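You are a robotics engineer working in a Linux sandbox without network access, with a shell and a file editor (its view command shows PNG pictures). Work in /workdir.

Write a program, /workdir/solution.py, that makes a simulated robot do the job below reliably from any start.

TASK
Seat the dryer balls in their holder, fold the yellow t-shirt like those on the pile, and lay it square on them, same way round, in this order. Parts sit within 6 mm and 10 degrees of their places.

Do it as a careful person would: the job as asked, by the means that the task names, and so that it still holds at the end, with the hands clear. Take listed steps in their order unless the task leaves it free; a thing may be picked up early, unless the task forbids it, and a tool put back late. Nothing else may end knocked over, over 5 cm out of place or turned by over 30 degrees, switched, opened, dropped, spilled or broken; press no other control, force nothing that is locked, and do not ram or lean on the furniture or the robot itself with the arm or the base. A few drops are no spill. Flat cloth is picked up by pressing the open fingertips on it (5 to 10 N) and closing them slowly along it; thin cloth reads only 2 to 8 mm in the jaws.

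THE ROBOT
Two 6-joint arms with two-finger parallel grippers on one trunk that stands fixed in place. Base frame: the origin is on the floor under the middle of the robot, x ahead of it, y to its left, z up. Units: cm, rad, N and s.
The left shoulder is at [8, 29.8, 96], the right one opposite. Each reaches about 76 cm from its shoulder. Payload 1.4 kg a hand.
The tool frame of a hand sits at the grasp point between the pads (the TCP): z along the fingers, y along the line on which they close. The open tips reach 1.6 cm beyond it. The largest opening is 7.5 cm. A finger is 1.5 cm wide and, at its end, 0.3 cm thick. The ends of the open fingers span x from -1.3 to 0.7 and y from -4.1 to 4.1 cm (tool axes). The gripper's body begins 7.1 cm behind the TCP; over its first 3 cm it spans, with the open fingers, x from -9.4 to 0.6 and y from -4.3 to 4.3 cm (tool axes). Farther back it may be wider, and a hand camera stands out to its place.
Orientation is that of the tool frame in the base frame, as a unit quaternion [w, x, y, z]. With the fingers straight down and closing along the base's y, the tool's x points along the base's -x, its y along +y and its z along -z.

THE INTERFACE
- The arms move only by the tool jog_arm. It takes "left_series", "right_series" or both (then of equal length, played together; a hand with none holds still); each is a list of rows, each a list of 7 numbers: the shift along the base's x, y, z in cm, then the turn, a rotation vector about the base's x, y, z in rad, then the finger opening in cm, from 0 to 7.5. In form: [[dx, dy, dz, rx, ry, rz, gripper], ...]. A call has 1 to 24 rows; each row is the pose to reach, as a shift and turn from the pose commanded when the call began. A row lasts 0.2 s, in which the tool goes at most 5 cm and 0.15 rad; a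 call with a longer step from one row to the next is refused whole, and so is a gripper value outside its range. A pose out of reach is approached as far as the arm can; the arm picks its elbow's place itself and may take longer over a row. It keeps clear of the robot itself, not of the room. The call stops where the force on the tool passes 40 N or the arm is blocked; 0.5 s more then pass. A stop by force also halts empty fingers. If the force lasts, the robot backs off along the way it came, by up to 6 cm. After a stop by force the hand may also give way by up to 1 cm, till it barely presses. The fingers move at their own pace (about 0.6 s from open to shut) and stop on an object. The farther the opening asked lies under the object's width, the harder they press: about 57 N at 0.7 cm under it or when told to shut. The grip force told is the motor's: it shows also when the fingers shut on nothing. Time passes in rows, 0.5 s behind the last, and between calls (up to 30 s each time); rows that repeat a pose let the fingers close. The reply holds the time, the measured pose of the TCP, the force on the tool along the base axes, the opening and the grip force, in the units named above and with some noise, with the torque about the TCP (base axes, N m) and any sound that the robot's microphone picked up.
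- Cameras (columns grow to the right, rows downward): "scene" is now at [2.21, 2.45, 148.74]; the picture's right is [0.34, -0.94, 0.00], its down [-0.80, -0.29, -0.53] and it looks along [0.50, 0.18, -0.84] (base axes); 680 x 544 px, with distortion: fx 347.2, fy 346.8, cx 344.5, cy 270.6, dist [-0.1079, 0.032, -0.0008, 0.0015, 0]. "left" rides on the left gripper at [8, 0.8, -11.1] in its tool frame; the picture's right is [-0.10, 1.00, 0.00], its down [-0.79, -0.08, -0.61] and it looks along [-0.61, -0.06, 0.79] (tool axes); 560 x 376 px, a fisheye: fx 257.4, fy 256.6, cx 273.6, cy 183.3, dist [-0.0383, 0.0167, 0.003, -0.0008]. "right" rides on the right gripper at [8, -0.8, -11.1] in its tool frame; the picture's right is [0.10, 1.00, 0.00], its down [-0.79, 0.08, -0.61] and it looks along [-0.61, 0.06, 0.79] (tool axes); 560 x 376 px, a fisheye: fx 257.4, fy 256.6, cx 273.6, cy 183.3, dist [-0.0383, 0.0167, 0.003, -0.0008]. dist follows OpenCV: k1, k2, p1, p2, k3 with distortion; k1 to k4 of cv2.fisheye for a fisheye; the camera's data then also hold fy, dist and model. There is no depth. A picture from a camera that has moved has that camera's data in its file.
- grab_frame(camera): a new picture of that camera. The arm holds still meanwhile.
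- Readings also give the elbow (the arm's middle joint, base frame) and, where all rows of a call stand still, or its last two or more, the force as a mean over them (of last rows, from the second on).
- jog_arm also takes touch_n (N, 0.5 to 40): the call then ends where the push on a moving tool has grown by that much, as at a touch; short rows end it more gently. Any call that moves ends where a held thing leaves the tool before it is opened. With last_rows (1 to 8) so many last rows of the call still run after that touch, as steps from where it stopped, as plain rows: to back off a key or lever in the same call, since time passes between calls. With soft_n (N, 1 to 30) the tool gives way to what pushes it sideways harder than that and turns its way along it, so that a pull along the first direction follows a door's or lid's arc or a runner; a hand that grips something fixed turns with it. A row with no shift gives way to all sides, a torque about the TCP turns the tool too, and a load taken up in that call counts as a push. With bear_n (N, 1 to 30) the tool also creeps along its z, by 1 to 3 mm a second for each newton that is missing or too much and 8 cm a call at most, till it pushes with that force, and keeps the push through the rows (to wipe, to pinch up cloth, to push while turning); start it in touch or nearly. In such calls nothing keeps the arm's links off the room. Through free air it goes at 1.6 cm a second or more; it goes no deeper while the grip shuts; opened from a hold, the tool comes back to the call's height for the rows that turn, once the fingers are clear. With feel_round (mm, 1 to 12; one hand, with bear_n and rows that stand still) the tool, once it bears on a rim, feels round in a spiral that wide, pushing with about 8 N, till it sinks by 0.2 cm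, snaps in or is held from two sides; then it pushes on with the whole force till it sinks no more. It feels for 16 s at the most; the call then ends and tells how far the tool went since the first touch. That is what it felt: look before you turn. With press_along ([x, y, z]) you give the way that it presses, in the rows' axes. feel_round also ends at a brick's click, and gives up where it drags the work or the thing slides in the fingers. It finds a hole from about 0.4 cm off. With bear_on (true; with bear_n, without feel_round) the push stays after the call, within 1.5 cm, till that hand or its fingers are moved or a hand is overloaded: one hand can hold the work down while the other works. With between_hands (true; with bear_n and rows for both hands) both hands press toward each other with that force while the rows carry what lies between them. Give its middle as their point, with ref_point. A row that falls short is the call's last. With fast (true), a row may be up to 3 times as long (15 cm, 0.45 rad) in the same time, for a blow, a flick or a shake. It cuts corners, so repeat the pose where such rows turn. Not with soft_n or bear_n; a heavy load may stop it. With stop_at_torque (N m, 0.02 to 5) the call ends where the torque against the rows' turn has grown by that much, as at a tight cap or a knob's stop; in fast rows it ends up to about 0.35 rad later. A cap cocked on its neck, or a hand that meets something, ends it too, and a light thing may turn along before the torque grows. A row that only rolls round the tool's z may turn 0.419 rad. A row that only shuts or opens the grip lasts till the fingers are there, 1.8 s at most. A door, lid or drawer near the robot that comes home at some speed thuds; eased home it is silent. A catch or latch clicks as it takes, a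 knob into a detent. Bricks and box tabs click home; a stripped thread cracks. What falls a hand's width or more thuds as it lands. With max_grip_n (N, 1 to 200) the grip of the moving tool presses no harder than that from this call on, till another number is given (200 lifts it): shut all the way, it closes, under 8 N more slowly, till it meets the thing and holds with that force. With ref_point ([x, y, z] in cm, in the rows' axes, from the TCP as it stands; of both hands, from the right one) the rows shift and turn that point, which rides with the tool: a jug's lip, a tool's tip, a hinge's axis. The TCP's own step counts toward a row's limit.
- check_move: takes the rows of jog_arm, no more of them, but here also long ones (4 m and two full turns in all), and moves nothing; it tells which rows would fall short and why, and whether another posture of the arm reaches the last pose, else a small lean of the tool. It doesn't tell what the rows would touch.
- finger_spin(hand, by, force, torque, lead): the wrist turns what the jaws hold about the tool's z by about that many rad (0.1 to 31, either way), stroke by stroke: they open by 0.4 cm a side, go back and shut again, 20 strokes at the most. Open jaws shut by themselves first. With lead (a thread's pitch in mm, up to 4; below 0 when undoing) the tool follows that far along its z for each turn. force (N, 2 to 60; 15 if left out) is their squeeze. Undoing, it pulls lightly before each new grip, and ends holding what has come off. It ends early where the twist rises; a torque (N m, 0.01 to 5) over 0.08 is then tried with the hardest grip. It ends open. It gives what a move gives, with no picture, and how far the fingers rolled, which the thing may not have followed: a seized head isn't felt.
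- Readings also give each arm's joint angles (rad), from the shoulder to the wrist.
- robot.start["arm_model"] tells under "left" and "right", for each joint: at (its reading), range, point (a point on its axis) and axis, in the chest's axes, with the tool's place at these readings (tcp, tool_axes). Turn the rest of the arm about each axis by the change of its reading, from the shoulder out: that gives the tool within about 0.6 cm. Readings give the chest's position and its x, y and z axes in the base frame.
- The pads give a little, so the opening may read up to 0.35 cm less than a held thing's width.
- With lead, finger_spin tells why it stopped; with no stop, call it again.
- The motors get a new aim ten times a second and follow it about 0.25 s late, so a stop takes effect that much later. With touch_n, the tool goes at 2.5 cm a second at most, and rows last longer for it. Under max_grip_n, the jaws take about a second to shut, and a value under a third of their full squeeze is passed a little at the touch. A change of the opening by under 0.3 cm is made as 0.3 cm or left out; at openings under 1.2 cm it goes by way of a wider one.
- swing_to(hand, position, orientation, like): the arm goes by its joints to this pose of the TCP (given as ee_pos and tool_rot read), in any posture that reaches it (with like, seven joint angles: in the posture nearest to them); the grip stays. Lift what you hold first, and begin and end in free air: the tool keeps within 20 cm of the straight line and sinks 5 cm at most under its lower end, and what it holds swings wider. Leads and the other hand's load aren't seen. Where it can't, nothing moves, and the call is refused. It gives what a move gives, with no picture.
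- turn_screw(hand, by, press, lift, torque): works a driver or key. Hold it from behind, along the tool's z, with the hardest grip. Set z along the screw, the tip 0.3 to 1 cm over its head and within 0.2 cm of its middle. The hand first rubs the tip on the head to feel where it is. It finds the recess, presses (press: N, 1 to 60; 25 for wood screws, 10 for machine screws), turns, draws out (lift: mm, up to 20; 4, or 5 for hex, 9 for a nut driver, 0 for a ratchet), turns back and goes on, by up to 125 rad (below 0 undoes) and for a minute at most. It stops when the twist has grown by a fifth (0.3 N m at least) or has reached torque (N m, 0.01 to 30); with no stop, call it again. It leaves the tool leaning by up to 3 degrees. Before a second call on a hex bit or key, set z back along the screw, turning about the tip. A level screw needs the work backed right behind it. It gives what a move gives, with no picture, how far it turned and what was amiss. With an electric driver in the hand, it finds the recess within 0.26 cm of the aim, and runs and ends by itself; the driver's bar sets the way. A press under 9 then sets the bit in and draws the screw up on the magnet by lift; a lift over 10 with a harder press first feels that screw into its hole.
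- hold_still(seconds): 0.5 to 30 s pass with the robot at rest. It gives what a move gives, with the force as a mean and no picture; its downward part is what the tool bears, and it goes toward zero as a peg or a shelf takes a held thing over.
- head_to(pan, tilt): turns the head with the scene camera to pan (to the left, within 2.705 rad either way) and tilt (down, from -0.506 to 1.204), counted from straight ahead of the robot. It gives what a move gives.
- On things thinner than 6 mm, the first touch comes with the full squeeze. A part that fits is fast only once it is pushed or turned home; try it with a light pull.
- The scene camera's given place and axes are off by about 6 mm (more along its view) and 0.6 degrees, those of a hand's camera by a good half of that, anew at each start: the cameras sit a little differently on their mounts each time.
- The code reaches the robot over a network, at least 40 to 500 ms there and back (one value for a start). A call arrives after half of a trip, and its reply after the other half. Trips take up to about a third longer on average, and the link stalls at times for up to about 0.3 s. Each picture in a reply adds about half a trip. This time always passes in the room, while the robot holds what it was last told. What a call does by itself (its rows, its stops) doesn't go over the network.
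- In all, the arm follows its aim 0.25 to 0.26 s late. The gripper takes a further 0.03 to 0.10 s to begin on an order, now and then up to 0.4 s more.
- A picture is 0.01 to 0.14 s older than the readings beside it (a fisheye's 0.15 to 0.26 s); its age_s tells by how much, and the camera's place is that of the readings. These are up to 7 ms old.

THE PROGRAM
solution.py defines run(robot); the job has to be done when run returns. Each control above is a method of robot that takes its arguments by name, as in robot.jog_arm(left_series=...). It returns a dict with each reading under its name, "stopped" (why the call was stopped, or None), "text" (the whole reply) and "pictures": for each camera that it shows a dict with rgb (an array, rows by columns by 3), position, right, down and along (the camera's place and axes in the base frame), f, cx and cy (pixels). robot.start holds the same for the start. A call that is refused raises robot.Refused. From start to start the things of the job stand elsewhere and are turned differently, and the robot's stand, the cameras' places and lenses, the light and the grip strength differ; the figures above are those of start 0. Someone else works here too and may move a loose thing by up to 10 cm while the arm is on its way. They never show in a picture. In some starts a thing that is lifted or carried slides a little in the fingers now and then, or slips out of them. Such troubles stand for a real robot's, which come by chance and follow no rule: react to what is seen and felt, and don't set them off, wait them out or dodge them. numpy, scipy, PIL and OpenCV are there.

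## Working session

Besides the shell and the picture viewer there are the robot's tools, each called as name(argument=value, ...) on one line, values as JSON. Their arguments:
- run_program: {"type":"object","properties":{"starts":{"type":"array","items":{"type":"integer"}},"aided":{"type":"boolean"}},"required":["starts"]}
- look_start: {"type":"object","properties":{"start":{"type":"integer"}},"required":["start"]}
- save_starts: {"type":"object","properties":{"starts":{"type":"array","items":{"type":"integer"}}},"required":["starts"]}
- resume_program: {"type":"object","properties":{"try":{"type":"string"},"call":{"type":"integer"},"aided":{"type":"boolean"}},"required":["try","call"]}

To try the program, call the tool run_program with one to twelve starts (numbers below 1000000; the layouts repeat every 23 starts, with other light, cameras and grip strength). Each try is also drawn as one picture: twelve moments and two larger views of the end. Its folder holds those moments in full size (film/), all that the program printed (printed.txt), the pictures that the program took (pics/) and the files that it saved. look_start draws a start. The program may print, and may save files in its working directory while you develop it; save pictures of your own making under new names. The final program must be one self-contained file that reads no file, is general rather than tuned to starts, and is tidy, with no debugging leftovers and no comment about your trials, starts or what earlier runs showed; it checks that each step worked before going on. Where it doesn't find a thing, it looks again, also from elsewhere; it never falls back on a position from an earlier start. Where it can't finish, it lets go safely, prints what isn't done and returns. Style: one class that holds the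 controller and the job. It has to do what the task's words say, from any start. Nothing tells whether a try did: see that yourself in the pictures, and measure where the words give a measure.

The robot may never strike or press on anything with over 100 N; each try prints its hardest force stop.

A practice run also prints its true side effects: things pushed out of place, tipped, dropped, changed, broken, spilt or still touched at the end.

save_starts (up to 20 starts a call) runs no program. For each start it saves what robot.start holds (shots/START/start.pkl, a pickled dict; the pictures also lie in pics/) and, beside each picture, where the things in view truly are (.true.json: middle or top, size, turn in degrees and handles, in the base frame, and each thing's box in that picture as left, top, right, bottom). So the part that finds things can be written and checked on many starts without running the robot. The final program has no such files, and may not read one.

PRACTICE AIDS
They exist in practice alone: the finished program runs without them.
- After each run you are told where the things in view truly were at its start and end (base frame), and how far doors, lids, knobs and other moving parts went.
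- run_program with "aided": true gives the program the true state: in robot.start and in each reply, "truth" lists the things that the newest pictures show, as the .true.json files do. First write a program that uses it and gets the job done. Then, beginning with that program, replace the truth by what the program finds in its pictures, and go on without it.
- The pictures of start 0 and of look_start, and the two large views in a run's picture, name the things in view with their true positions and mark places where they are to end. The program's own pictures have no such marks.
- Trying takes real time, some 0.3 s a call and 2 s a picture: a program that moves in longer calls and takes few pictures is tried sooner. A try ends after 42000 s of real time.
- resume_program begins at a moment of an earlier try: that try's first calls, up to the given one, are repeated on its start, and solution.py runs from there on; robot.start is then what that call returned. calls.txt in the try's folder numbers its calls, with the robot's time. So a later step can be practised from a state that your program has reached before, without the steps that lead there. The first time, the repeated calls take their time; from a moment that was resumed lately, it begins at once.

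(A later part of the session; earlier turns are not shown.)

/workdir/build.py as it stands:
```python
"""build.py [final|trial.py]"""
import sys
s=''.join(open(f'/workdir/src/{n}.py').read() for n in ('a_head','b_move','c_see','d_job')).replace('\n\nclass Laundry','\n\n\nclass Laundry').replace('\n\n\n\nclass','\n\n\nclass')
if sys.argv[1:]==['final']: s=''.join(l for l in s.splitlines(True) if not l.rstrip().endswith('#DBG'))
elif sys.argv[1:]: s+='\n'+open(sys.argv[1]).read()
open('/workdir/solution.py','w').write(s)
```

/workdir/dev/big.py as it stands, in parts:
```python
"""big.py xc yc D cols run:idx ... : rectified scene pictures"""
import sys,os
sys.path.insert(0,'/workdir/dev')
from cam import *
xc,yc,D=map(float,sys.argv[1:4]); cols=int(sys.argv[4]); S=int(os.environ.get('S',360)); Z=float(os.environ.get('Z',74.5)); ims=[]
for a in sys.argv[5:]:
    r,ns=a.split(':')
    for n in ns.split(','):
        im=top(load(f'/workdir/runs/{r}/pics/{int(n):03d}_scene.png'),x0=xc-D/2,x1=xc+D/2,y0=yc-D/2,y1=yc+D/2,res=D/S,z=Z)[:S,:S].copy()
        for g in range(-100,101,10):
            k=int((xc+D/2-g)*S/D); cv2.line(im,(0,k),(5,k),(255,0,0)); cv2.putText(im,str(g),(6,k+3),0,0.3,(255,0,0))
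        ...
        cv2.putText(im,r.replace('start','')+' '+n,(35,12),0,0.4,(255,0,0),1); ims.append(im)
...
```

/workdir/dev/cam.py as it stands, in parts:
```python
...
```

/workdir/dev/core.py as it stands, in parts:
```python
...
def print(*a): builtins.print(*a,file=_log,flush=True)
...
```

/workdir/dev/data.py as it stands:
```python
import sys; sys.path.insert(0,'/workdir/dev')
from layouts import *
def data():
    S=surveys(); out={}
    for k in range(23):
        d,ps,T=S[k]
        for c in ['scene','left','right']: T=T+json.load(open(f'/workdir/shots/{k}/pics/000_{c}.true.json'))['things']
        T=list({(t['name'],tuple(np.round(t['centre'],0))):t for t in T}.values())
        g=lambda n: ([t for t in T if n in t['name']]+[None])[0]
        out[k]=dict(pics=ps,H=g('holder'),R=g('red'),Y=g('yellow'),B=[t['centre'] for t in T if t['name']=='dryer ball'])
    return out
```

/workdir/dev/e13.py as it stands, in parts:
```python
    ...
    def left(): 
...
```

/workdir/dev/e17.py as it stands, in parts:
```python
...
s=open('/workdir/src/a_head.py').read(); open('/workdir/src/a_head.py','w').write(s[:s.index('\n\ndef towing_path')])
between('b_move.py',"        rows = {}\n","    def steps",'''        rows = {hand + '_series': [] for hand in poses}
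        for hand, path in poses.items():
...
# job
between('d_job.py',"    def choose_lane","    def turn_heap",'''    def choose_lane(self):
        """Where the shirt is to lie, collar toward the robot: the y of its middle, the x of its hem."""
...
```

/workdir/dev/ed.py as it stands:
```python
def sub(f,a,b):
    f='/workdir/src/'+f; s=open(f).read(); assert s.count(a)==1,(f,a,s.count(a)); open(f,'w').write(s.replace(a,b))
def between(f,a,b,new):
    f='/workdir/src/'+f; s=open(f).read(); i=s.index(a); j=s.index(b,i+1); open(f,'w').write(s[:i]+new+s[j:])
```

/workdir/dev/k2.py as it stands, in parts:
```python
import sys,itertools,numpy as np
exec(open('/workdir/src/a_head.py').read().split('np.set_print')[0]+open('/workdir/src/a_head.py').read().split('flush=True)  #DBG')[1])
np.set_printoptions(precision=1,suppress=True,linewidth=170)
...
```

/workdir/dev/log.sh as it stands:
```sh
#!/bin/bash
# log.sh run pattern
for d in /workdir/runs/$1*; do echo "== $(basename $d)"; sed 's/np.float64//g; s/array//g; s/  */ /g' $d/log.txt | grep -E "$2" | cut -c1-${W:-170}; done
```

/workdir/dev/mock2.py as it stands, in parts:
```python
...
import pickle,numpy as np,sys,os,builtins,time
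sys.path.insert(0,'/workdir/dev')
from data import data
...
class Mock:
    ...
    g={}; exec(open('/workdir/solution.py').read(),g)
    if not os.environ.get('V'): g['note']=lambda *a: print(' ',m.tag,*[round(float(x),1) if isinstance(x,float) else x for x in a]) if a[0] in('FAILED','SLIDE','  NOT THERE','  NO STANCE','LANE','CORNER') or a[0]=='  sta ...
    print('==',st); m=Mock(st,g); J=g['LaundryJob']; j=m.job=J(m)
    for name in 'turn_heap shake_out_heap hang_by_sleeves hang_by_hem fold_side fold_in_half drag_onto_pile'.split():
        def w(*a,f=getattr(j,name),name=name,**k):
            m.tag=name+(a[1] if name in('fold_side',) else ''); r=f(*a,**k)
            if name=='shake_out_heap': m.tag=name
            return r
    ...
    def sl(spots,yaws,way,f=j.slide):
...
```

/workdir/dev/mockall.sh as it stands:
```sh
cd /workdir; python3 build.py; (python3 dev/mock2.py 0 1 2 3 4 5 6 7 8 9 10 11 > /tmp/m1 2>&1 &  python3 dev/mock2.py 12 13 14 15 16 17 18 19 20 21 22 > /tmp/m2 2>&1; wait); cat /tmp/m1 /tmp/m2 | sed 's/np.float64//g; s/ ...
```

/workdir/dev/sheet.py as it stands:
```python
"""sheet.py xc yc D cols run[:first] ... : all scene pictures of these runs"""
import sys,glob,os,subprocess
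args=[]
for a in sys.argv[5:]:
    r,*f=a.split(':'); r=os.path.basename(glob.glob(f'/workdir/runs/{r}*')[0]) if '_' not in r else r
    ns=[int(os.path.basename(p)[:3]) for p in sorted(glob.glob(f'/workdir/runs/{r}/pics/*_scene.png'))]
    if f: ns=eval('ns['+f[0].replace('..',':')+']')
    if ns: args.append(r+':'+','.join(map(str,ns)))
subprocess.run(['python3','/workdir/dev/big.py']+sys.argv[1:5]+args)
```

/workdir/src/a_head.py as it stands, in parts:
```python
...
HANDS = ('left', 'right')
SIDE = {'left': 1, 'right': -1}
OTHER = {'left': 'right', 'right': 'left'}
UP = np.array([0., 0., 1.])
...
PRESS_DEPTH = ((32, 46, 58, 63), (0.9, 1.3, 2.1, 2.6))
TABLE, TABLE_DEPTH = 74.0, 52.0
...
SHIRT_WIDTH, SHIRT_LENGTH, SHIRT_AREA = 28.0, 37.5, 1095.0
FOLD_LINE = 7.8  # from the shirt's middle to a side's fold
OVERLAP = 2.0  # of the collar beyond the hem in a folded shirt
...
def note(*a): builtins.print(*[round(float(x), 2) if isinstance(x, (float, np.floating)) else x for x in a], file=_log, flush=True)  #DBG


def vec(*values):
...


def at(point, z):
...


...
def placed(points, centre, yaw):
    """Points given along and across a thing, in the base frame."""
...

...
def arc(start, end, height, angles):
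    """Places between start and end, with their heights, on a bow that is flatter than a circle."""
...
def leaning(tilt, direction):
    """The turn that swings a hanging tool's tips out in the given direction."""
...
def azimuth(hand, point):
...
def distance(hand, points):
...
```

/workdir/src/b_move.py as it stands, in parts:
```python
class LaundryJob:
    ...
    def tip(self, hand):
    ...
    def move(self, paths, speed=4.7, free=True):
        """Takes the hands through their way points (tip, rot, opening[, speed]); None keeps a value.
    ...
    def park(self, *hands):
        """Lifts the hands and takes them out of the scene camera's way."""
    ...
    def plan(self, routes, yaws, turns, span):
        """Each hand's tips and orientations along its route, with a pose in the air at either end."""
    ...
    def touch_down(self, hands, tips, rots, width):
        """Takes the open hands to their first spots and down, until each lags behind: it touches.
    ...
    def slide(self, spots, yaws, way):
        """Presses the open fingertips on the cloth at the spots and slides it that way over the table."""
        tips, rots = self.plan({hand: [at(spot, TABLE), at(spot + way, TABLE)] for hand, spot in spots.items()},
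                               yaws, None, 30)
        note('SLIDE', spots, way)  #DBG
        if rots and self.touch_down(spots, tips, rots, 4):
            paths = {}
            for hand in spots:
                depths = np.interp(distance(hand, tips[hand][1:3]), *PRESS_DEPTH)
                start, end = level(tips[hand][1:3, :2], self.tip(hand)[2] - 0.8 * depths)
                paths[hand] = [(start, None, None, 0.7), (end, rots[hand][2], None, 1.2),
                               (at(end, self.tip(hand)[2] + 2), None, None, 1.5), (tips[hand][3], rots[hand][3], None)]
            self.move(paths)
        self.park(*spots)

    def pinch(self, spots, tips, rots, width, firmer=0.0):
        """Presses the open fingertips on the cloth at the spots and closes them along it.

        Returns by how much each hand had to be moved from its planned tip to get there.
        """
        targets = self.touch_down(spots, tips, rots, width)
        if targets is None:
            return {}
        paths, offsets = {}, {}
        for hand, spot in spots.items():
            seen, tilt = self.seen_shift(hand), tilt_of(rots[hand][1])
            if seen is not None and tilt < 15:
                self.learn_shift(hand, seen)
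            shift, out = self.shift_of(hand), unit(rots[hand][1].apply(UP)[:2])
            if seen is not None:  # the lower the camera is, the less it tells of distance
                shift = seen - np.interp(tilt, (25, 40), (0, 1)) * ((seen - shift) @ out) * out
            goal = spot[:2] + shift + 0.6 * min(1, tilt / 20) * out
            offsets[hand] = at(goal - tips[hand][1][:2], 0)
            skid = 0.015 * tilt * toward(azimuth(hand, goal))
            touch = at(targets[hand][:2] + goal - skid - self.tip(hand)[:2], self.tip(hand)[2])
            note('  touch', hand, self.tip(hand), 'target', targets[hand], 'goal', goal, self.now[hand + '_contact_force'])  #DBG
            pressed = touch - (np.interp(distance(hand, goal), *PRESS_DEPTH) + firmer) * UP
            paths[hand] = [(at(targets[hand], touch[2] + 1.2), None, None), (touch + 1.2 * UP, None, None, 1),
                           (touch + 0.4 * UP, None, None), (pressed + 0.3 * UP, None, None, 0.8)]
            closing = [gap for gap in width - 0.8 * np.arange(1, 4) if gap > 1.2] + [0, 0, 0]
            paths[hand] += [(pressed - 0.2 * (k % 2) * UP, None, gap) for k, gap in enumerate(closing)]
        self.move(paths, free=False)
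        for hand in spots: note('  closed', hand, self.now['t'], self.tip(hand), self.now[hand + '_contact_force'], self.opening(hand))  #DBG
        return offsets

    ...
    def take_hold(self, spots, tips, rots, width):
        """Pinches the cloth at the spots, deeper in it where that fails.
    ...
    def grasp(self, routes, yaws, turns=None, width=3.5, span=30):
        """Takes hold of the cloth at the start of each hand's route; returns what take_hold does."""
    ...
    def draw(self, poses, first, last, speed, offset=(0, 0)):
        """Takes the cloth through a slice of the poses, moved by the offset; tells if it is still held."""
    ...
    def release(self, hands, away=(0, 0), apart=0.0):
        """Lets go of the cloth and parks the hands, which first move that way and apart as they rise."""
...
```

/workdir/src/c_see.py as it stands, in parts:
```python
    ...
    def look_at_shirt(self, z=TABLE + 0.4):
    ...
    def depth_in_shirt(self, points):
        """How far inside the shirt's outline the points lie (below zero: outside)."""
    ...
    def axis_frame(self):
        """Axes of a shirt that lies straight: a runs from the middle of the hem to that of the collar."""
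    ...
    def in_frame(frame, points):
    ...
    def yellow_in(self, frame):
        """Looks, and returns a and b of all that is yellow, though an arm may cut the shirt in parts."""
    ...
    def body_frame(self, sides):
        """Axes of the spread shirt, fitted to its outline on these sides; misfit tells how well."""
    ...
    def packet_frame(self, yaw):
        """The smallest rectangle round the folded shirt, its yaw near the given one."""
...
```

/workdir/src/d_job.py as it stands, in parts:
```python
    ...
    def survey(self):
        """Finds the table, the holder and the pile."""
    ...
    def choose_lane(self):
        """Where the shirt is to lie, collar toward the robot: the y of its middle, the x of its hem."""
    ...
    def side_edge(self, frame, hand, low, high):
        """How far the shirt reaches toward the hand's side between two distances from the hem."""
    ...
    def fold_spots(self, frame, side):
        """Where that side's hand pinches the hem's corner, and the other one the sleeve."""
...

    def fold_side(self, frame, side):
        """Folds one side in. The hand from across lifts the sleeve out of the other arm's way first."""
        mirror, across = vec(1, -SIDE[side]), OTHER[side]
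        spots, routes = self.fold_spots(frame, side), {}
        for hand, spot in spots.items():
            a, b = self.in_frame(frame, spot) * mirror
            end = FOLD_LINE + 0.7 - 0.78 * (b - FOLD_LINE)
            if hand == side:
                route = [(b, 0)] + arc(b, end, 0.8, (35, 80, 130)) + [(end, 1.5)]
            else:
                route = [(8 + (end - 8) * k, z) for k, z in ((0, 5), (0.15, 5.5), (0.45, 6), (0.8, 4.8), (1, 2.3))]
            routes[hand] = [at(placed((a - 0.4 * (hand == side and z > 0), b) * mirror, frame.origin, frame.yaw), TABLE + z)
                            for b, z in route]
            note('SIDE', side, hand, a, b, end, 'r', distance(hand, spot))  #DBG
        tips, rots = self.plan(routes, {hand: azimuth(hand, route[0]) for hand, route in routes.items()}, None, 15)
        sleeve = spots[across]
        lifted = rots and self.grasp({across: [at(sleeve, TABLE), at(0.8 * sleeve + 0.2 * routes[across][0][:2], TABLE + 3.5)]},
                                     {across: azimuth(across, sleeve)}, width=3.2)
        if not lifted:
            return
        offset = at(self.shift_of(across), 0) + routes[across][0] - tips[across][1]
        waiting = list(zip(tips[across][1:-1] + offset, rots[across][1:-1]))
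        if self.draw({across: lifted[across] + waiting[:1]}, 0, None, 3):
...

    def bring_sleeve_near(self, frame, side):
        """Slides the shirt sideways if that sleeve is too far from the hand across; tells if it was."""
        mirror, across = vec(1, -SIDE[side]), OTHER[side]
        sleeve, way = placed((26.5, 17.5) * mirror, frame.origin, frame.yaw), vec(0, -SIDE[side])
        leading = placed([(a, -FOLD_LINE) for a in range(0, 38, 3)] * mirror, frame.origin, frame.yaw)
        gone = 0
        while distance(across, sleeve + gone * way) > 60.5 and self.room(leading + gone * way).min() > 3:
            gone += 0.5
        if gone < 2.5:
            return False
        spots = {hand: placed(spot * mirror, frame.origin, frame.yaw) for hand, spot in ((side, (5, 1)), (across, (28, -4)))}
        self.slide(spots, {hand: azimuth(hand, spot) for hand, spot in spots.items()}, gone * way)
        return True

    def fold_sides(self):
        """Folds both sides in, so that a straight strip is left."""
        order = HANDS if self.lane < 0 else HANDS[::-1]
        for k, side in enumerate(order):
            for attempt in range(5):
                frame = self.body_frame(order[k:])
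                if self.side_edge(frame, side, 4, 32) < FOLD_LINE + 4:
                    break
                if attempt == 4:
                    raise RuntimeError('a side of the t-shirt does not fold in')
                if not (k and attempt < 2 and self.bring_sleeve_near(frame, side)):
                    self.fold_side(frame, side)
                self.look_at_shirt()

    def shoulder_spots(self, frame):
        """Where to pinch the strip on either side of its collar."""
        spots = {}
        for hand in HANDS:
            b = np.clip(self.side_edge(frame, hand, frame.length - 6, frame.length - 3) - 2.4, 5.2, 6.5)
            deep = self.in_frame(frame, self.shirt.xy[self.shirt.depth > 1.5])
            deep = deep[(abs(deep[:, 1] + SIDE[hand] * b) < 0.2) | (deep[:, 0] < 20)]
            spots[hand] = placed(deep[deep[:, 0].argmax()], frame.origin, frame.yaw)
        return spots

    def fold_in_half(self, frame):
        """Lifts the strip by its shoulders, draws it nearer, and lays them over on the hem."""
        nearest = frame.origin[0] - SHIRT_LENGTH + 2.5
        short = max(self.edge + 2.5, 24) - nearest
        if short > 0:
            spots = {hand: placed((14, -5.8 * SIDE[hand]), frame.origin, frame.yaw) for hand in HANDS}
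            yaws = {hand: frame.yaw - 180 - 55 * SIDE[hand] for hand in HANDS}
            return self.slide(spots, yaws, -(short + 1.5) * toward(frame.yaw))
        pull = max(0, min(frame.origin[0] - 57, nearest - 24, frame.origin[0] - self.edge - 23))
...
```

```bash
cd /workdir; python3 - <<'E'
import sys; sys.path.insert(0,'/workdir/dev')
from ed import sub, between
sub('d_job.py',"for hand, route in routes.items()}, None, 15)","for hand, route in routes.items()}, None, 30)")
between('d_job.py',"    def fold_sides(","    def shoulder_spots",'''    def fold_sides(self):
        """Folds both sides in, so that a straight strip is left."""
        order = HANDS if self.lane < 0 else HANDS[::-1]
        for k, side in enumerate(order):
            frame = self.body_frame(order[k:])
            if k and self.bring_sleeve_near(frame, side):
                self.look_at_shirt()
                frame = self.body_frame([side])
            for _ in range(3):
                self.fold_side(frame, side)
                self.look_at_shirt()
                note('  edges', [(a, round(float(self.side_edge(frame, 'left', a - 1, a + 1)), 1), round(float(self.side_edge(frame, 'right', a - 1, a + 1)), 1)) for a in (2, 6, 10, 18, 26, 31)])  #DBG
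                if self.side_edge(frame, side, 4, 32) < FOLD_LINE + 4:
                    break
            else:
                raise RuntimeError('a side of the t-shirt does not fold in')

''')
E
bash dev/mockall.sh
```

```text
 0; LANE 6.0 gap -1.5 hem 65.0 edge 31.8 reach 62.3;Not done: fold the t-shirt, lay it on the pile; a side of the t-shirt does not fold in.; fold_sideleft FAILED a side of the t-shirt does not fold in;
 1; LANE -10.0 gap 1.5 hem 63.0 edge 26.4 reach 62.2; fold_sideleft SLIDE {'right': ([ 58.6, -11. ]), 'left': ([35.5, -6.9])} [0. 7.]; fold_in_half stance [(-35, 10, 28), (45, 43, 43)] gap 3.3 cost 81.5;
 2; LANE -10.0 gap 1.8 hem 64.0 edge 31.2 reach 63.1; fold_sideleft SLIDE {'right': ([ 59.7, -11. ]), 'left': ([36.6, -6.9])} [0. 8.]; fold_in_half SLIDE {'left': ([51.1, 3.2]), 'right': ([52.1, -8.4])} [4.6 0.4]; fold_in_half stance [(-35, 28, 28), (45, 28, 28)] gap 2.2 cost 82.2;
 3; LANE -2.0 gap 1.1 hem 64.0 edge 30.4 reach 59.9; fold_in_half SLIDE {'left': ([51.1, 3.2]), 'right': ([52.1, -8.4])} [3.9 0.4]; fold_in_half stance [(-35, 36, 36), (45, 20, 26)] gap 2.9 cost 77.2;
 4; LANE -13.0 gap 0.8 hem 58.0 edge 22.8 reach 59.3; fold_sideleft SLIDE {'right': ([ 53.7, -14. ]), 'left': ([30.6, -9.9])} [0. 7.5]; fold_in_half SLIDE {'left': ([45.1, -0.4]), 'right': ([ 46.1, -12. ])} [2.2 0.2]; fold_in_half stance [(-35, 0, 30), (60, 43, 43)] gap 2.9 cost 97.6;
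 5; LANE -2.0 gap 4.0 hem 66.0 edge 32.4 reach 61.8; fold_in_half SLIDE {'left': ([53.1, 3.2]), 'right': ([54.1, -8.4])} [3.9 0.4]; fold_in_half stance [(-35, 36, 36), (45, 20, 26)] gap 2.9 cost 77.2;
 6; LANE -4.0 gap 1.3 hem 63.0 edge 26.8 reach 59.7; fold_in_half stance [(-35, 10, 28), (45, 43, 43)] gap 3.3 cost 81.5;
 7; LANE 0.0 gap 4.9 hem 63.0 edge 20.8 reach 58.3;Not done: fold the t-shirt, lay it on the pile; a side of the t-shirt does not fold in.; fold_sideleft FAILED a side of the t-shirt does not fold in;
 8; LANE -18.0 gap 0.6 hem 60.0 edge 26.4 reach 63.7; fold_sideleft SLIDE {'right': ([ 55.7, -19. ]), 'left': ([ 32.6, -14.9])} [ 0. 13.5]; fold_in_half SLIDE {'left': ([47.1, 0.6]), 'right': ([ 48.1, -11. ])} [3.8 0.3]; fold_in_half stance [(-50, 36, 36), (45, 20, 23)] gap 3.7 cost 82.8;
 9; LANE -8.0 gap 1.4 hem 65.0 edge 36.2 reach 63.1; fold_sideleft SLIDE {'right': ([60.7, -9. ]), 'left': ([37.6, -4.9])} [0. 6.5]; fold_in_half SLIDE {'left': ([52.1, 3.6]), 'right': ([53.1, -8. ])} [8.6 0.8]; fold_in_half stance [(-35, 36, 36), (45, 20, 26)] gap 2.9 cost 76.9;
 10; LANE 10.0 gap 1.2 hem 63.0 edge 22.2 reach 62.2;Not done: fold the t-shirt, lay it on the pile; a side of the t-shirt does not fold in.; fold_sideleft FAILED a side of the t-shirt does not fold in;
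 11; LANE -2.0 gap 2.0 hem 63.0 edge 20.2 reach 59.0; fold_in_half stance [(-35, 10, 28), (45, 43, 43)] gap 3.3 cost 81.5;
 12; LANE -15.0 gap -5.1 hem 61.0 edge 27.0 reach 62.9; fold_sideleft stance [(-2, 36, 52), (38, 20, 20)] gap 3.8 cost 106.1; fold_sideleft SLIDE {'right': ([ 56.6, -16. ]), 'left': ([ 33.5, -11.9])} [0. 8.]; fold_in_half SLIDE {'left': ([48.1, -1.8]), 'right': ([ 49.1, -13.4])} [3.5 0.3]; fold_in_half stance [(-35, 28, 34), (45, 28, 28)] gap 2.2 cost 82.6;
 13; LANE -2.0 gap 3.5 hem 63.0 edge 27.8 reach 59.0; fold_in_half SLIDE {'left': ([50.1, 3.2]), 'right': ([51.1, -8.4])} [2.3 0.2]; fold_in_half stance [(-35, 28, 28), (45, 28, 28)] gap 2.4 cost 79.7;
 14; LANE 2.0 gap 2.3 hem 66.0 edge 31.6 reach 61.8;Not done: fold the t-shirt, lay it on the pile; a side of the t-shirt does not fold in.; fold_sideleft FAILED a side of the t-shirt does not fold in;
 15; LANE -2.0 gap 4.1 hem 66.0 edge 31.8 reach 61.8; fold_in_half SLIDE {'left': ([53.1, 3.2]), 'right': ([54.1, -8.4])} [3.3 0.3]; fold_in_half stance [(-35, 43, 43), (45, 10, 25)] gap 3.5 cost 78.0;
 16; LANE -2.0 gap 4.1 hem 63.0 edge 26.6 reach 59.0; fold_in_half stance [(-35, 10, 28), (45, 36, 36)] gap 2.3 cost 73.3;
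 17; LANE 0.0 gap 7.5 hem 63.0 edge 26.4 reach 58.3;Not done: fold the t-shirt, lay it on the pile; a side of the t-shirt does not fold in.; fold_sideleft FAILED a side of the t-shirt does not fold in;
 18; LANE -4.0 gap 1.3 hem 59.0 edge 21.2 reach 56.0; fold_in_half NO STANCE [([25.2, -1.2, 74. ]), ([ 26.8, -11.6, 74. ])];
 19; LANE 0.0 gap 8.2 hem 65.0 edge 31.0 reach 60.3;Not done: fold the t-shirt, lay it on the pile; a side of the t-shirt does not fold in.; fold_sideleft FAILED a side of the t-shirt does not fold in;
 20; LANE 0.0 gap 6.0 hem 63.0 edge 22.2 reach 58.3;Not done: fold the t-shirt, lay it on the pile; a side of the t-shirt does not fold in.; fold_sideleft FAILED a side of the t-shirt does not fold in;
 21; LANE -3.0 gap 1.2 hem 65.0 edge 30.8 reach 61.2; fold_in_half SLIDE {'left': ([52.1, 2.2]), 'right': ([53.1, -9.4])} [3.3 0.3]; fold_in_half stance [(-35, 43, 43), (45, 10, 24)] gap 3.5 cost 78.0;
 22; LANE -5.0 gap 1.7 hem 66.0 edge 32.0 reach 62.9; fold_sideleft SLIDE {'right': ([61.6, -6. ]), 'left': ([38.5, -1.9])} [0. 4.]; fold_in_half SLIDE {'left': ([53.1, 4.2]), 'right': ([54.1, -7.4])} [3.5 0.3]; fold_in_half stance [(-35, 43, 43), (45, 10, 25)] gap 3.5 cost 78.0;
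```

```bash
cd /workdir; python3 - <<'E'
s=open('dev/mock2.py').read()
s=s.replace("    print('==',st);","    g['START']=int(os.environ.get('ST',0))\n    print('==',st);")
s=s.replace("m.tag=name+(a[1] if name in('fold_side',) else '');","m.tag=name+(('left' if m.tag=='hang_by_hem' else 'right') if name in('fold_side',) else '');")
s=s.replace("    def sl(","    se=j.side_edge\n    j.side_edge=lambda f,h,lo,hi: 8 if (lo,hi)==(4,32) else se(f,h,lo,hi)\n    def sl(")
s=s.replace("(a[-1]>75 or a[-3]<2.5)","(a[-1]>75 or a[-3]<2.5 or 'half' in m.tag)")
open('dev/mock2.py','w').write(s)
E
ST=1 bash dev/mockall.sh | sed 's/SLIDE {[^}]*}/SLIDE/g; s/fold_in_//g'
```

```text
 0; LANE 6.0 gap -1.5 hem 65.0 edge 31.8 reach 62.3; half stance [(-50, 20, 20), (60, 28, 31)] gap 3.0 cost 61.1; half SLIDE [4.2 0.4]; half stance [(-70, 28, 28), (80, 20, 32)] gap 2.8 cost 58.5;
 1; LANE -10.0 gap 1.5 hem 63.0 edge 26.4 reach 62.2; fold_sideleft SLIDE [0. 7.]; half stance [(-70, 28, 33), (80, 20, 26)] gap 2.8 cost 58.6;
 2; LANE -10.0 gap 1.8 hem 64.0 edge 31.2 reach 63.1; fold_sideleft SLIDE [0. 8.]; half stance [(-50, 20, 23), (60, 28, 28)] gap 3.0 cost 55.1; half SLIDE [4.6 0.4]; half stance [(-70, 28, 33), (80, 20, 26)] gap 2.6 cost 61.0;
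 3; LANE -2.0 gap 1.1 hem 64.0 edge 30.4 reach 59.9; half stance [(-50, 20, 23), (60, 28, 28)] gap 3.0 cost 55.1; half SLIDE [3.9 0.4]; half stance [(-70, 28, 30), (80, 20, 26)] gap 2.7 cost 59.0;
 4; LANE -13.0 gap 0.8 hem 58.0 edge 22.8 reach 59.3; fold_sideleft SLIDE [0. 7.5]; half stance [(-50, 20, 20), (60, 28, 28)] gap 3.0 cost 55.1; half SLIDE [2.2 0.2]; half stance [(-70, 28, 33), (80, 20, 26)] gap 2.6 cost 61.5; LOW half left 0.6; LOW half left 0.8;
 5; LANE -2.0 gap 4.0 hem 66.0 edge 32.4 reach 61.8; half stance [(-50, 20, 26), (60, 28, 28)] gap 3.0 cost 55.1; half SLIDE [3.9 0.4]; half stance [(-70, 28, 33), (80, 20, 26)] gap 2.7 cost 59.0;
 6; LANE -4.0 gap 1.3 hem 63.0 edge 26.8 reach 59.7; half stance [(-70, 28, 33), (80, 20, 26)] gap 2.8 cost 58.6;
 7; LANE 0.0 gap 4.9 hem 63.0 edge 20.8 reach 58.3; half stance [(-70, 28, 30), (80, 20, 29)] gap 2.8 cost 58.6;
 8; LANE -18.0 gap 0.6 hem 60.0 edge 26.4 reach 63.7; fold_sideleft SLIDE [ 0. 13.5]; half stance [(-50, 20, 20), (60, 28, 28)] gap 3.0 cost 55.1; half SLIDE [3.8 0.3]; half stance [(-70, 28, 33), (80, 20, 26)] gap 2.6 cost 61.0;
 9; LANE -8.0 gap 1.4 hem 65.0 edge 36.2 reach 63.1; fold_sideleft SLIDE [0. 6.5]; half stance [(-50, 20, 31), (60, 28, 33)] gap 3.0 cost 55.1; half SLIDE [8.6 0.8]; half stance [(-70, 28, 33), (80, 20, 26)] gap 2.6 cost 60.4;
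 10; LANE 10.0 gap 1.2 hem 63.0 edge 22.2 reach 62.2; half stance [(-70, 28, 28), (80, 20, 37)] gap 2.8 cost 58.6;
 11; LANE -2.0 gap 2.0 hem 63.0 edge 20.2 reach 59.0; half stance [(-70, 28, 33), (80, 20, 26)] gap 2.8 cost 58.6;
 12; LANE -15.0 gap -5.1 hem 61.0 edge 27.0 reach 62.9; fold_sideleft stance [(-2, 36, 52), (38, 20, 20)] gap 3.8 cost 106.1; fold_sideleft SLIDE [0. 8.]; half stance [(-50, 20, 23), (60, 28, 28)] gap 3.0 cost 55.1; half SLIDE [3.5 0.3]; half stance [(-70, 20, 36), (80, 28, 31)] gap 2.5 cost 63.0;
 13; LANE -2.0 gap 3.5 hem 63.0 edge 27.8 reach 59.0; half stance [(-50, 20, 20), (60, 28, 28)] gap 3.0 cost 55.1; half SLIDE [2.3 0.2]; half stance [(-70, 28, 30), (80, 20, 26)] gap 2.8 cost 58.5;
 14; LANE 2.0 gap 2.3 hem 66.0 edge 31.6 reach 61.8; half stance [(-50, 20, 20), (60, 28, 28)] gap 3.0 cost 55.1; half SLIDE [3.1 0.3]; half stance [(-70, 28, 30), (80, 20, 29)] gap 2.6 cost 61.5;
 15; LANE -2.0 gap 4.1 hem 66.0 edge 31.8 reach 61.8; half stance [(-50, 20, 23), (60, 28, 28)] gap 3.0 cost 55.1; half SLIDE [3.3 0.3]; half stance [(-70, 28, 33), (80, 20, 26)] gap 2.6 cost 61.5;
 16; LANE -2.0 gap 4.1 hem 63.0 edge 26.6 reach 59.0; half stance [(-70, 20, 27), (80, 28, 32)] gap 3.6 cost 47.4;
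 17; LANE 0.0 gap 7.5 hem 63.0 edge 26.4 reach 58.3; half stance [(-70, 28, 30), (80, 20, 29)] gap 2.8 cost 58.6;
 18; LANE -4.0 gap 1.3 hem 59.0 edge 21.2 reach 56.0; half stance [(-70, 28, 33), (80, 20, 26)] gap 2.8 cost 58.6;
 19; LANE 0.0 gap 8.2 hem 65.0 edge 31.0 reach 60.3; half stance [(-50, 28, 28), (60, 28, 28)] gap 3.7 cost 62.7; half SLIDE [3.5 0.3]; half stance [(-70, 28, 30), (80, 28, 34)] gap 3.0 cost 69.5;
 20; LANE 0.0 gap 6.0 hem 63.0 edge 22.2 reach 58.3; half stance [(-70, 28, 30), (80, 20, 29)] gap 2.8 cost 58.6;
 21; LANE -3.0 gap 1.2 hem 65.0 edge 30.8 reach 61.2; half stance [(-50, 20, 23), (60, 28, 28)] gap 3.0 cost 55.1; half SLIDE [3.3 0.3]; half stance [(-70, 28, 33), (80, 20, 26)] gap 2.6 cost 61.5;
 22; LANE -5.0 gap 1.7 hem 66.0 edge 32.0 reach 62.9; fold_sideleft SLIDE [0. 4.]; half stance [(-50, 20, 23), (60, 28, 28)] gap 3.0 cost 55.1; half SLIDE [3.5 0.3]; half stance [(-70, 28, 30), (80, 20, 28)] gap 2.6 cost 61.5;
```

```bash
cd /workdir; python3 - <<'E'
import sys; sys.path.insert(0,'/workdir/dev')
from ed import sub, between
between('d_job.py',"        turns = [leaning(-tilt, 0)","        if poses is None:\n            return None\n        if self.draw(poses, 0, 2",'''        poses = self.grasp(routes, {hand: frame.yaw - 180 - 75 * SIDE[hand] for hand in HANDS}, None, 3.2, 15)
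''')
E
cat > dev/t4.py <<'E'
def trial(job, steps):
    job.shift = {'left': vec(0.0, -0.3), 'right': vec(1.4, 0.7)}
    job.survey(); job.choose_lane(); job.look_at_shirt()
    job.fold_sides()
    for _ in range(2):
        job.fold_in_half(job.axis_frame())
        job.look_at_shirt(TABLE + 0.8)
        if job.packet_frame(0).length < 26: break
    return []
E
python3 build.py dev/t4.py
```

```text
(no output)
```

resume_program(try="runs/015_start85", call=55, aided=true)

```text
start 85: the program ran to its end; ended at 275 s after 75 calls; force stops 0; side effects: none; picture: runs/040_start85/film.png
truly, at the start (base frame, cm): ball holder middle [49.9, 32.3, 75.0], turned 148.0 degrees; dryer ball middle [36.7, 14.5, 76.3], turned 28.0 degrees; dryer ball middle [55.5, 12.7, 76.3], turned 153.0 degrees; dryer ball middle [40.9, -21.6, 76.3], turned 107.0 degrees; yellow t-shirt middle [42.9, -7.6, 76.4], its own corners (two of the hem, then the upper outer ends) [[41.5, -5.2, 74.2], [37.8, -0.2, 74.3], [40.0, 0.4, 74.4], [47.9, -12.8, 74.1]], the middle of its top edge [45.1, 4.2, 74.2], 26% lying open
truly, at the end (base frame, cm): ball holder middle [49.9, 32.3, 75.0], turned 148.0 degrees; dryer ball middle [53.2, 37.7, 76.9], turned 112.0 degrees; dryer ball middle [49.7, 32.0, 77.1], turned -132.0 degrees; dryer ball middle [46.3, 26.8, 76.9], turned -125.0 degrees; yellow t-shirt middle [54.8, -3.5, 75.9], its own corners (two of the hem, then the upper outer ends) [[64.1, 1.3, 76.2], [65.0, -13.5, 75.1], [54.6, -9.2, 79.7], [56.6, -1.5, 77.2]], the middle of its top edge [50.6, 0.1, 77.4], 26% lying open; folded red t-shirt middle [47.6, -49.7, 77.0], turned -115.0 degrees; folded teal t-shirt middle [47.5, -50.7, 75.0], turned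 -118.0 degrees
Done.
```

```bash
cd /workdir; W=220 dev/log.sh 040 '.'; Z=74.5 S=330 python3 dev/sheet.py 48 -3 56 5 040_start85:-10..
```

```text
== 040_start85
SURVEY 136.3 9 edge 26.2 holder [50. 31.9] 57.31 0.4 pile [ 45.8 -48.7] -24.75 0.91
LANE -2.0 gap 3.57 hem 63.0 edge 26.2 reach 58.99
LOOK 136.3 11 area 1093 [([47.5, -4.3, 74.4], [[66.2, 10.7, 75.1], [68.0, -16.8, 74.8], [39.2, -26.2, 75.3], [36.2, 15.6, 74.3]], [30.0, -5.8, 74.2])]
 axis [66.1 -3.4] 183.38 L 37.17 [(2, 13.8, 13.7), (8, 14.1, 13.6), (14, 14.4, 13.6), (20, 14.6, 14.1), (26, 20.8, 20.3), (31, 17.0, 17.5)]
 body [66.1 -3.2] 183.38 misfit 0.24 37.69
SIDE left left 1.23 12.05 5.19 r 61.94
SIDE left right 27.24 19.39 -0.54 r 54.78
 stance [(-20, 36, 45), (46, 28, 28)] gap 5.2 cost 59.68
 stance [(55, 20, 20)] gap 99 cost 19.0
 shift right [1.4 0.7] + [-1.3 1.6] n 218 cost 0.35
 touch right [39.2 15.6 75.7] target [39.2 15.3 74. ] goal [38.2 17.4] [0.9, 1.4, 7.7]
 closed right 147.7 [38.3 17.6 75.7] [-1.1, -0.7, 3.7] 0.34
 drawn True 149.9 [(([39.8, 3.8, 78.7]), 0.34, [0.3, 1.2, -0.1])]
 shift left [ 0. -0.3] + [-0.3 -1.8] n 113 cost 0.69
 touch left [64.9 8.2 74.8] target [64.2 8.5 73.7] goal [64.8 8.3] [-1.5, 0.2, 2.2]
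 closed left 159.9 [65.2 7.7 74.8] [-2.3, 0.2, 4.5] 0.28
 drawn True 162.2 [(([65.6, 1.4, 75.5]), 0.28, [-6.0, 2.0, 0.6]), (([40.9, -4.2, 76.9]), 0.34, [-0.4, 0.9, 1.4])]
LOOK 174.6 439 area 820 [([48.6, -6.6, 74.6], [[68.0, 1.2, 76.7], [68.4, -16.6, 75.0], [39.8, -25.7, 75.4], [38.3, -4.7, 75.6]], [30.7, -4.8, 74.2])]
 edges [(2, 8.6, 13.8), (6, 8.5, 13.7), (10, 8.3, 13.5), (18, 7.4, 13.7), (26, 7.0, 20.5), (31, 7.0, 17.5)]
 axis [67. -5.7] 178.14 L 37.57 [(2, 11.3, 11.4), (8, 10.5, 11.8), (14, 9.5, 12.2), (20, 8.3, 17.4), (26, 7.3, 20.8), (31, 6.9, 16.5)]
 body [67. -3.1] 181.64 misfit 0.24 37.69
 stance [(25, 36, 42), (-42, 20, 20)] gap 3.67 cost 72.05
SLIDE {'right': ([62. , -4.3]), 'left': ([38.9, 0.1])} [0. 2.5]
LOOK 188.8 510 area 822 [([50.1, -5.1, 74.5], [[68.7, 3.0, 76.7], [70.8, -13.8, 75.0], [42.9, -24.9, 75.4], [39.4, -3.5, 75.6]], [32.2, -4.5, 74.2])]
 axis [68.5 -3.3] 181.36 L 37.8 [(2, 10.7, 11.1), (8, 10.5, 11.7), (14, 9.6, 12.2), (20, 8.7, 17.6), (26, 7.7, 20.7), (31, 7.2, 16.2)]
 body [68.3 -0.5] 185.36 misfit 0.26 37.69
SIDE right right 3.88 12.38 4.92 r 61.92
SIDE right left 28.9 17.87 0.64 r 61.97
 stance [(16, 36, 45), (-50, 43, 43)] gap 4.79 cost 77.55
 stance [(-55, 36, 36)] gap 99 cost 51.84
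 shift left [ 0. -0.3] + [ 0. -1.1] n 110 cost 0.46
 touch left [ 41.4 -21.6 75.2] target [ 41.2 -21.3 74.5] goal [ 41.5 -21.8] [0.1, 0.1, 1.2]
 closed left 199.9 [ 42.3 -22.4 75.1] [-0.3, -1.5, 3.0] 0.28
 drawn True 201.9 [(([ 40.3, -11.5, 78.6]), 0.28, [1.7, -2.6, -0.3])]
 shift right [1.4 0.7] + [ 0.2 -0.9] n 70 cost 0.23
 touch right [ 67.7 -12.1 76. ] target [ 67. -12.5 74.5] goal [ 67.8 -13.2] [1.2, 0.1, 2.4]
 closed right 211.8 [ 67.9 -13.2 75.8] [-4.0, -0.5, 3.3] 0.26
 drawn True 214.0 [(([68. , -5.9, 76.6]), 0.26, [-1.9, -0.6, 1.9]), (([40.2, -4.6, 76.9]), 0.28, [1.2, -0.8, 0.3])]
LOOK 226.6 894 area 482 [([49.8, -3.0, 75.1], [[68.3, 2.5, 76.9], [69.6, -7.9, 75.1], [38.7, -9.3, 76.3], [39.5, -4.2, 75.0]], [32.5, -6.1, 74.2])]
 edges [(2, 7.5, 7.4), (6, 7.5, 7.3), (10, 7.2, 6.7), (18, 6.6, 6.5), (26, 5.4, 6.8), (31, 5.3, 6.5)]
 axis [68.5 -0.4] 187.52 L 37.53 [(2, 7.5, 7.4), (8, 7.6, 7.1), (14, 7.4, 5.9), (20, 6.9, 5.9), (26, 6.4, 5.9), (31, 6.4, 5.5)]
HALF left 37.53 pull 9.5 28.89 -5.02
HALF right 37.53 pull 9.5 20.0 1.0
 stance [(-67, 20, 20), (83, 36, 36)] gap 1.65 cost 95.64
 shift left [ 0. -0.3] + [0.8 0.4] n 219 cost 0.25
 touch left [39.6 0.3 74.8] target [39.2 0.5 74. ] goal [40.2 0.3] [-0.1, 0.7, 4.6]
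 shift right no edge
 touch right [50.7 -2.8 76. ] target [50.2 -3.3 74.5] goal [50.3 -2.7] [-2.0, -1.0, 5.1]
 closed left 237.8 [40.1 0.1 74.7] [-0.9, 0.9, 6.9] 0.18
 closed right 237.8 [50.6 -2.9 76. ] [1.1, 0.3, 4.5] 0.0
 STOPPED 240.2 None [('right hand out of reach, approached as far as the arm can', 'row 1 (row 1: the arm would meet the other arm; short by 3.8 cm and 0.0 rad)')] [([50.3, -3.1, 78.2])]
 shift right no edge
 touch right [50.7 -3. 76. ] target [50.2 -3.3 74.5] goal [50.3 -2.7] [-1.2, -0.4, 2.3]
 closed right 244.8 [50.7 -2.7 76. ] [-0.2, -0.8, 5.3] 0.0
LOOK 251.9 1126 area 497 [([49.8, -3.4, 75.0], [[68.0, 3.3, 76.5], [68.7, -9.3, 75.0], [39.2, -11.0, 76.1], [39.6, -4.8, 75.0]], [32.7, -6.6, 74.2])]
 packet [49.9 -3.8] 11.0 L 37.39 W 17.11 fill 0.78
 axis [67.6 -0.4] 189.01 L 36.6 [(2, 8.5, 8.5), (8, 8.3, 6.7), (14, 7.8, 5.6), (20, 7.3, 6.0), (26, 6.7, 6.6), (31, 6.5, 5.9)]
HALF left 36.6 pull 8.58 31.38 -5.01
HALF right 36.6 pull 8.58 26.89 5.01
 stance [(-66, 28, 28), (84, 20, 20)] gap 2.76 cost 58.4
 shift left [ 0. -0.3] + [0.5 0.8] n 249 cost 0.26
 touch left [36.3 -1.1 75. ] target [35.8 -0.7 74.2] goal [36.6 -0.5] [-2.3, 3.4, 4.3]
 shift right [1.4 0.7] + [ 0. -0.1] n 90 cost 0.22
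 touch right [43.7 -9.1 75.1] target [43.2 -8.9 74. ] goal [43.3 -8.4] [0.6, -2.5, 7.1]
 closed left 263.0 [36.4 -0.6 74.8] [-0.8, 3.0, 6.0] 0.2
 closed right 263.0 [42.8 -8.7 75. ] [-1.3, -1.7, 6.7] 0.46
 drawn True 264.4 [(([30.2, -1.3, 80.6]), 0.18, [1.7, -1.6, -0.9]), (([36.9, -9.9, 80.6]), 0.46, [2.3, 0.4, -1.8])]
 hem -2.32 [-5.8 7.1]
 drawn True 267.9 [(([57.7, 2.4, 76.6]), 0.18, [-3.9, 1.7, -0.1]), (([56.2, -7.6, 76.7]), 0.44, [3.6, 0.4, 2.0])]
LOOK 275.2 1380 area 277 [([54.8, -3.5, 75.9], [[64.1, 1.3, 76.2], [65.0, -13.5, 75.1], [54.6, -9.2, 79.7], [56.6, -1.5, 77.2]], [50.6, 0.1, 77.4])]
 packet [55.4 -4.8] 10.0 L 18.44 W 19.44 fill 0.77
```

View /tmp/a.png

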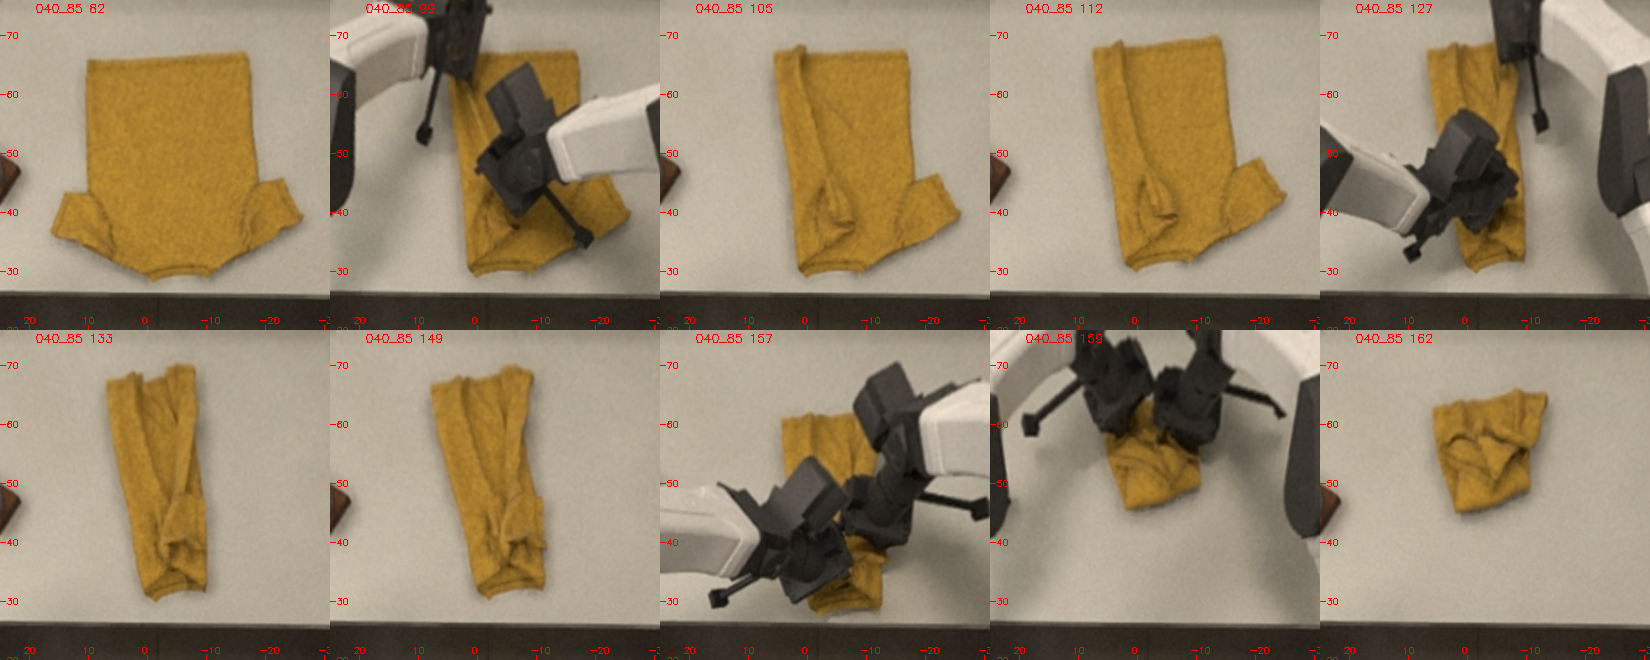

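```bash
cd /workdir; python3 - <<'E'
import sys; sys.path.insert(0,'/workdir/dev')
from ed import sub, between
sub('a_head.py',"FOLD_LINE = 7.8  # from","FOLD_LINE = 8.1  # from")
between('b_move.py',"        if rots and self.touch_down(spots, tips, rots, 4):","    def pinch(",'''        if rots and self.touch_down(spots, tips, rots, 4):
            paths, goals, aims = {}, {hand: self.tip(hand) + at(way, 0) for hand in spots}, {}
            for hand, goal in goals.items():
                first, last = 0.8 * np.interp(distance(hand, tips[hand][1:3]), *PRESS_DEPTH)
                aims[hand] = goal - last * UP
                paths[hand] = [(self.tip(hand) - first * UP, None, None, 0.7), (aims[hand], rots[hand][2], None, 1.2)]
            for _ in range(3):
                self.move(paths, free=False)
                lags = {hand: at(goal - self.tip(hand), 0) for hand, goal in goals.items()}
                note('  slid', lags, [self.now[h + '_contact_force'] for h in spots])  #DBG
                if max(map(norm, lags.values())) < 0.6:
                    break
                aims = {hand: aims[hand] + np.clip(lags[hand], -2, 2) for hand in spots}
                paths = {hand: [(aim, None, None, 1.2)] for hand, aim in aims.items()}
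            self.move({hand: [(goal + 0.3 * UP, None, None, 1), (goal + 2 * UP, None, None, 1.5),
                              (goal + 7 * UP, rots[hand][3], None)] for hand, goal in goals.items()})
        self.park(*spots)

''')
between('d_job.py',"    def fold_side(","    def bring_sleeve_near",'''    def fold_routes(self, frame, side, spots):
        """Each hand's way over the fold line. The sleeve's begins in the air and ends a little short."""
        mirror, routes = vec(1, -SIDE[side]), {}
        for hand, spot in spots.items():
            a, b = self.in_frame(frame, spot) * mirror
            end = FOLD_LINE + 0.7 - 0.8 * (b - FOLD_LINE)
            if hand == side:
                route = [(a, b, 0)] + [(a - 0.3, *point) for point in arc(b, end, 0.8, (35, 80, 130)) + [(end, 1.5)]]
            else:
                route = [(a, 9 + (end - 5.5) * k, z) for k, z in ((0, 5), (0.2, 5.2), (0.5, 5), (0.8, 4), (1, 2.6))]
            routes[hand] = [at(placed(point[:2] * mirror, frame.origin, frame.yaw), TABLE + point[2])
                            for point in np.array(route)]
            note('SIDE', side, hand, a, b, end, 'r', distance(hand, spot))  #DBG
        return routes

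    def fold_side(self, frame, side):
        """Folds one side in. The hand from across lifts the sleeve out of the other arm's way first."""
        across, inward = OTHER[side], placed((0, SIDE[side]), 0, frame.yaw)
        spots = self.fold_spots(frame, side)
        routes = self.fold_routes(frame, side, spots)
        tips, rots = self.plan(routes, {hand: azimuth(hand, route[0]) for hand, route in routes.items()}, None, 30)
        lifting = [at(spots[across], TABLE), at(spots[across] + 2 * inward, TABLE + 3.5), routes[across][0]]
        lifted = rots and self.grasp({across: lifting}, {across: azimuth(across, lifting[0])}, width=3.2)
        if not lifted:
            return
        sleeve = list(zip(tips[across][1:-1] - tips[across][1] + lifted[across][1][0], rots[across][1:-1]))
        if self.draw({across: [lifted[across][0], sleeve[0]]}, 0, None, 3):
            self.look_at_shirt()
            poses = self.take_hold({side: self.fold_spots(frame, side)[side]}, tips, rots, 3.2)
            if poses and self.draw({**poses, across: sleeve[1:]}, 0, None, 2.5):
                a, b = self.yellow_in(frame)
                edge = np.percentile([(-SIDE[side] * b[abs(a - k) < 1]).max(initial=0) for k in range(20, 31, 2)], 70)
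                note('  fold edge', edge, [round(float((-SIDE[side] * b[abs(a - k) < 1]).max(initial=0)), 1) for k in range(2, 35, 4)])  #DBG
                self.draw({across: sleeve}, -1, None, 2, np.clip(1.8 * (edge - FOLD_LINE), 0.1, 5) * inward)
        for hand in (across, side):
            if self.aim[hand][2] == 0:
                self.release([hand], inward)

''')
sub('d_job.py',"placed((26.5, 17.5) * mirror","placed((27, 17) * mirror")
sub('d_job.py',"        if gone < 2.5:","        if gone < 3.5:")
between('d_job.py',"    def shoulder_spots(","    def fold_in_half",'''    def shoulder_spots(self, frame):
        """Where to pinch the strip on either side of its collar: far enough apart for both hands."""
        left, right = (self.side_edge(frame, hand, frame.length - 7, frame.length - 4) for hand in HANDS)
        half, spots = np.clip((left + right) / 2 - 2.2, 5.2, 6.5), {}
        for hand in HANDS:
            line = placed([(a, (right - left) / 2 - SIDE[hand] * half) for a in frame.length - np.arange(1, 5, 0.1)],
                          frame.origin, frame.yaw)
            depths = self.depth_in_shirt(line)
            spots[hand] = line[np.argmax(depths >= min(1.4, depths.max() - 0.2))]
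        return spots

''')
E
python3 build.py; ST=1 bash dev/mockall.sh | sed 's/SLIDE {[^}]*}/SLIDE/g; s/fold_in_//g; s/half stance[^;]*;//g'
```

```text
 0; LANE 6.0 gap -1.5 hem 65.0 edge 31.8 reach 62.3; fold_sideleft stance [(7, 36, 45), (-46, 36, 36)] gap 5.0 cost 79.8; UNREACH fold_sideright left 11 (([65., 11., 76.]), -1);  half SLIDE [4.2 0.4]; 
 1; LANE -10.0 gap 1.5 hem 63.0 edge 26.4 reach 62.2; fold_sideleft SLIDE [0. 6.5]; 
 2; LANE -10.0 gap 1.8 hem 64.0 edge 31.2 reach 63.1; fold_sideleft SLIDE [0. 7.];  half SLIDE [4.6 0.4]; 
 3; LANE -2.0 gap 1.1 hem 64.0 edge 30.4 reach 59.9; UNREACH fold_sideleft left 11 (([63., 5., 76.]), -1); UNREACH fold_sideright right 11 (([64., -8., 76.]), -1);  half SLIDE [3.9 0.4]; 
 4; LANE -13.0 gap 0.8 hem 58.0 edge 22.8 reach 59.3; UNREACH fold_sideleft left 11 (([57., -6., 76.]), -1); fold_sideleft SLIDE [0. 6.5];  half SLIDE [2.2 0.2]; 
 5; LANE -2.0 gap 4.0 hem 66.0 edge 32.4 reach 61.8;  half SLIDE [3.9 0.4]; 
 6; LANE -4.0 gap 1.3 hem 63.0 edge 26.8 reach 59.7; UNREACH fold_sideleft left 11 (([62., 3., 76.]), -1); 
 7; LANE 0.0 gap 4.9 hem 63.0 edge 20.8 reach 58.3; 
 8; LANE -18.0 gap 0.6 hem 60.0 edge 26.4 reach 63.7; fold_sideleft SLIDE [ 0. 12.5];  half SLIDE [3.8 0.3]; 
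 9; LANE -8.0 gap 1.4 hem 65.0 edge 36.2 reach 63.1; fold_sideleft SLIDE [0. 5.5];  half SLIDE [8.6 0.8]; 
 10; LANE 10.0 gap 1.2 hem 63.0 edge 22.2 reach 62.2; 
 11; LANE -2.0 gap 2.0 hem 63.0 edge 20.2 reach 59.0; 
 12; LANE -15.0 gap -5.1 hem 61.0 edge 27.0 reach 62.9; fold_sideleft stance [(-2, 36, 52), (39, 28, 28)] gap 5.5 cost 110.1; fold_sideleft SLIDE [0. 8.];  half SLIDE [3.5 0.3]; 
 13; LANE -2.0 gap 3.5 hem 63.0 edge 27.8 reach 59.0;  half SLIDE [2.3 0.2]; 
 14; LANE 2.0 gap 2.3 hem 66.0 edge 31.6 reach 61.8;  half SLIDE [3.1 0.3]; 
 15; LANE -2.0 gap 4.1 hem 66.0 edge 31.8 reach 61.8;  half SLIDE [3.3 0.3]; 
 16; LANE -2.0 gap 4.1 hem 63.0 edge 26.6 reach 59.0; 
 17; LANE 0.0 gap 7.5 hem 63.0 edge 26.4 reach 58.3; 
 18; LANE -4.0 gap 1.3 hem 59.0 edge 21.2 reach 56.0; UNREACH fold_sideleft left 11 (([58., 4., 76.]), -1); 
 19; LANE 0.0 gap 8.2 hem 65.0 edge 31.0 reach 60.3;  half SLIDE [3.5 0.3]; 
 20; LANE 0.0 gap 6.0 hem 63.0 edge 22.2 reach 58.3; 
 21; LANE -3.0 gap 1.2 hem 65.0 edge 30.8 reach 61.2; UNREACH fold_sideleft left 12 (([63., 5., 76.]), -1); UNREACH fold_sideright right 11 (([64., -9., 76.]), -1);  half SLIDE [3.3 0.3]; 
 22; LANE -5.0 gap 1.7 hem 66.0 edge 32.0 reach 62.9;  half SLIDE [3.5 0.3]; 
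```

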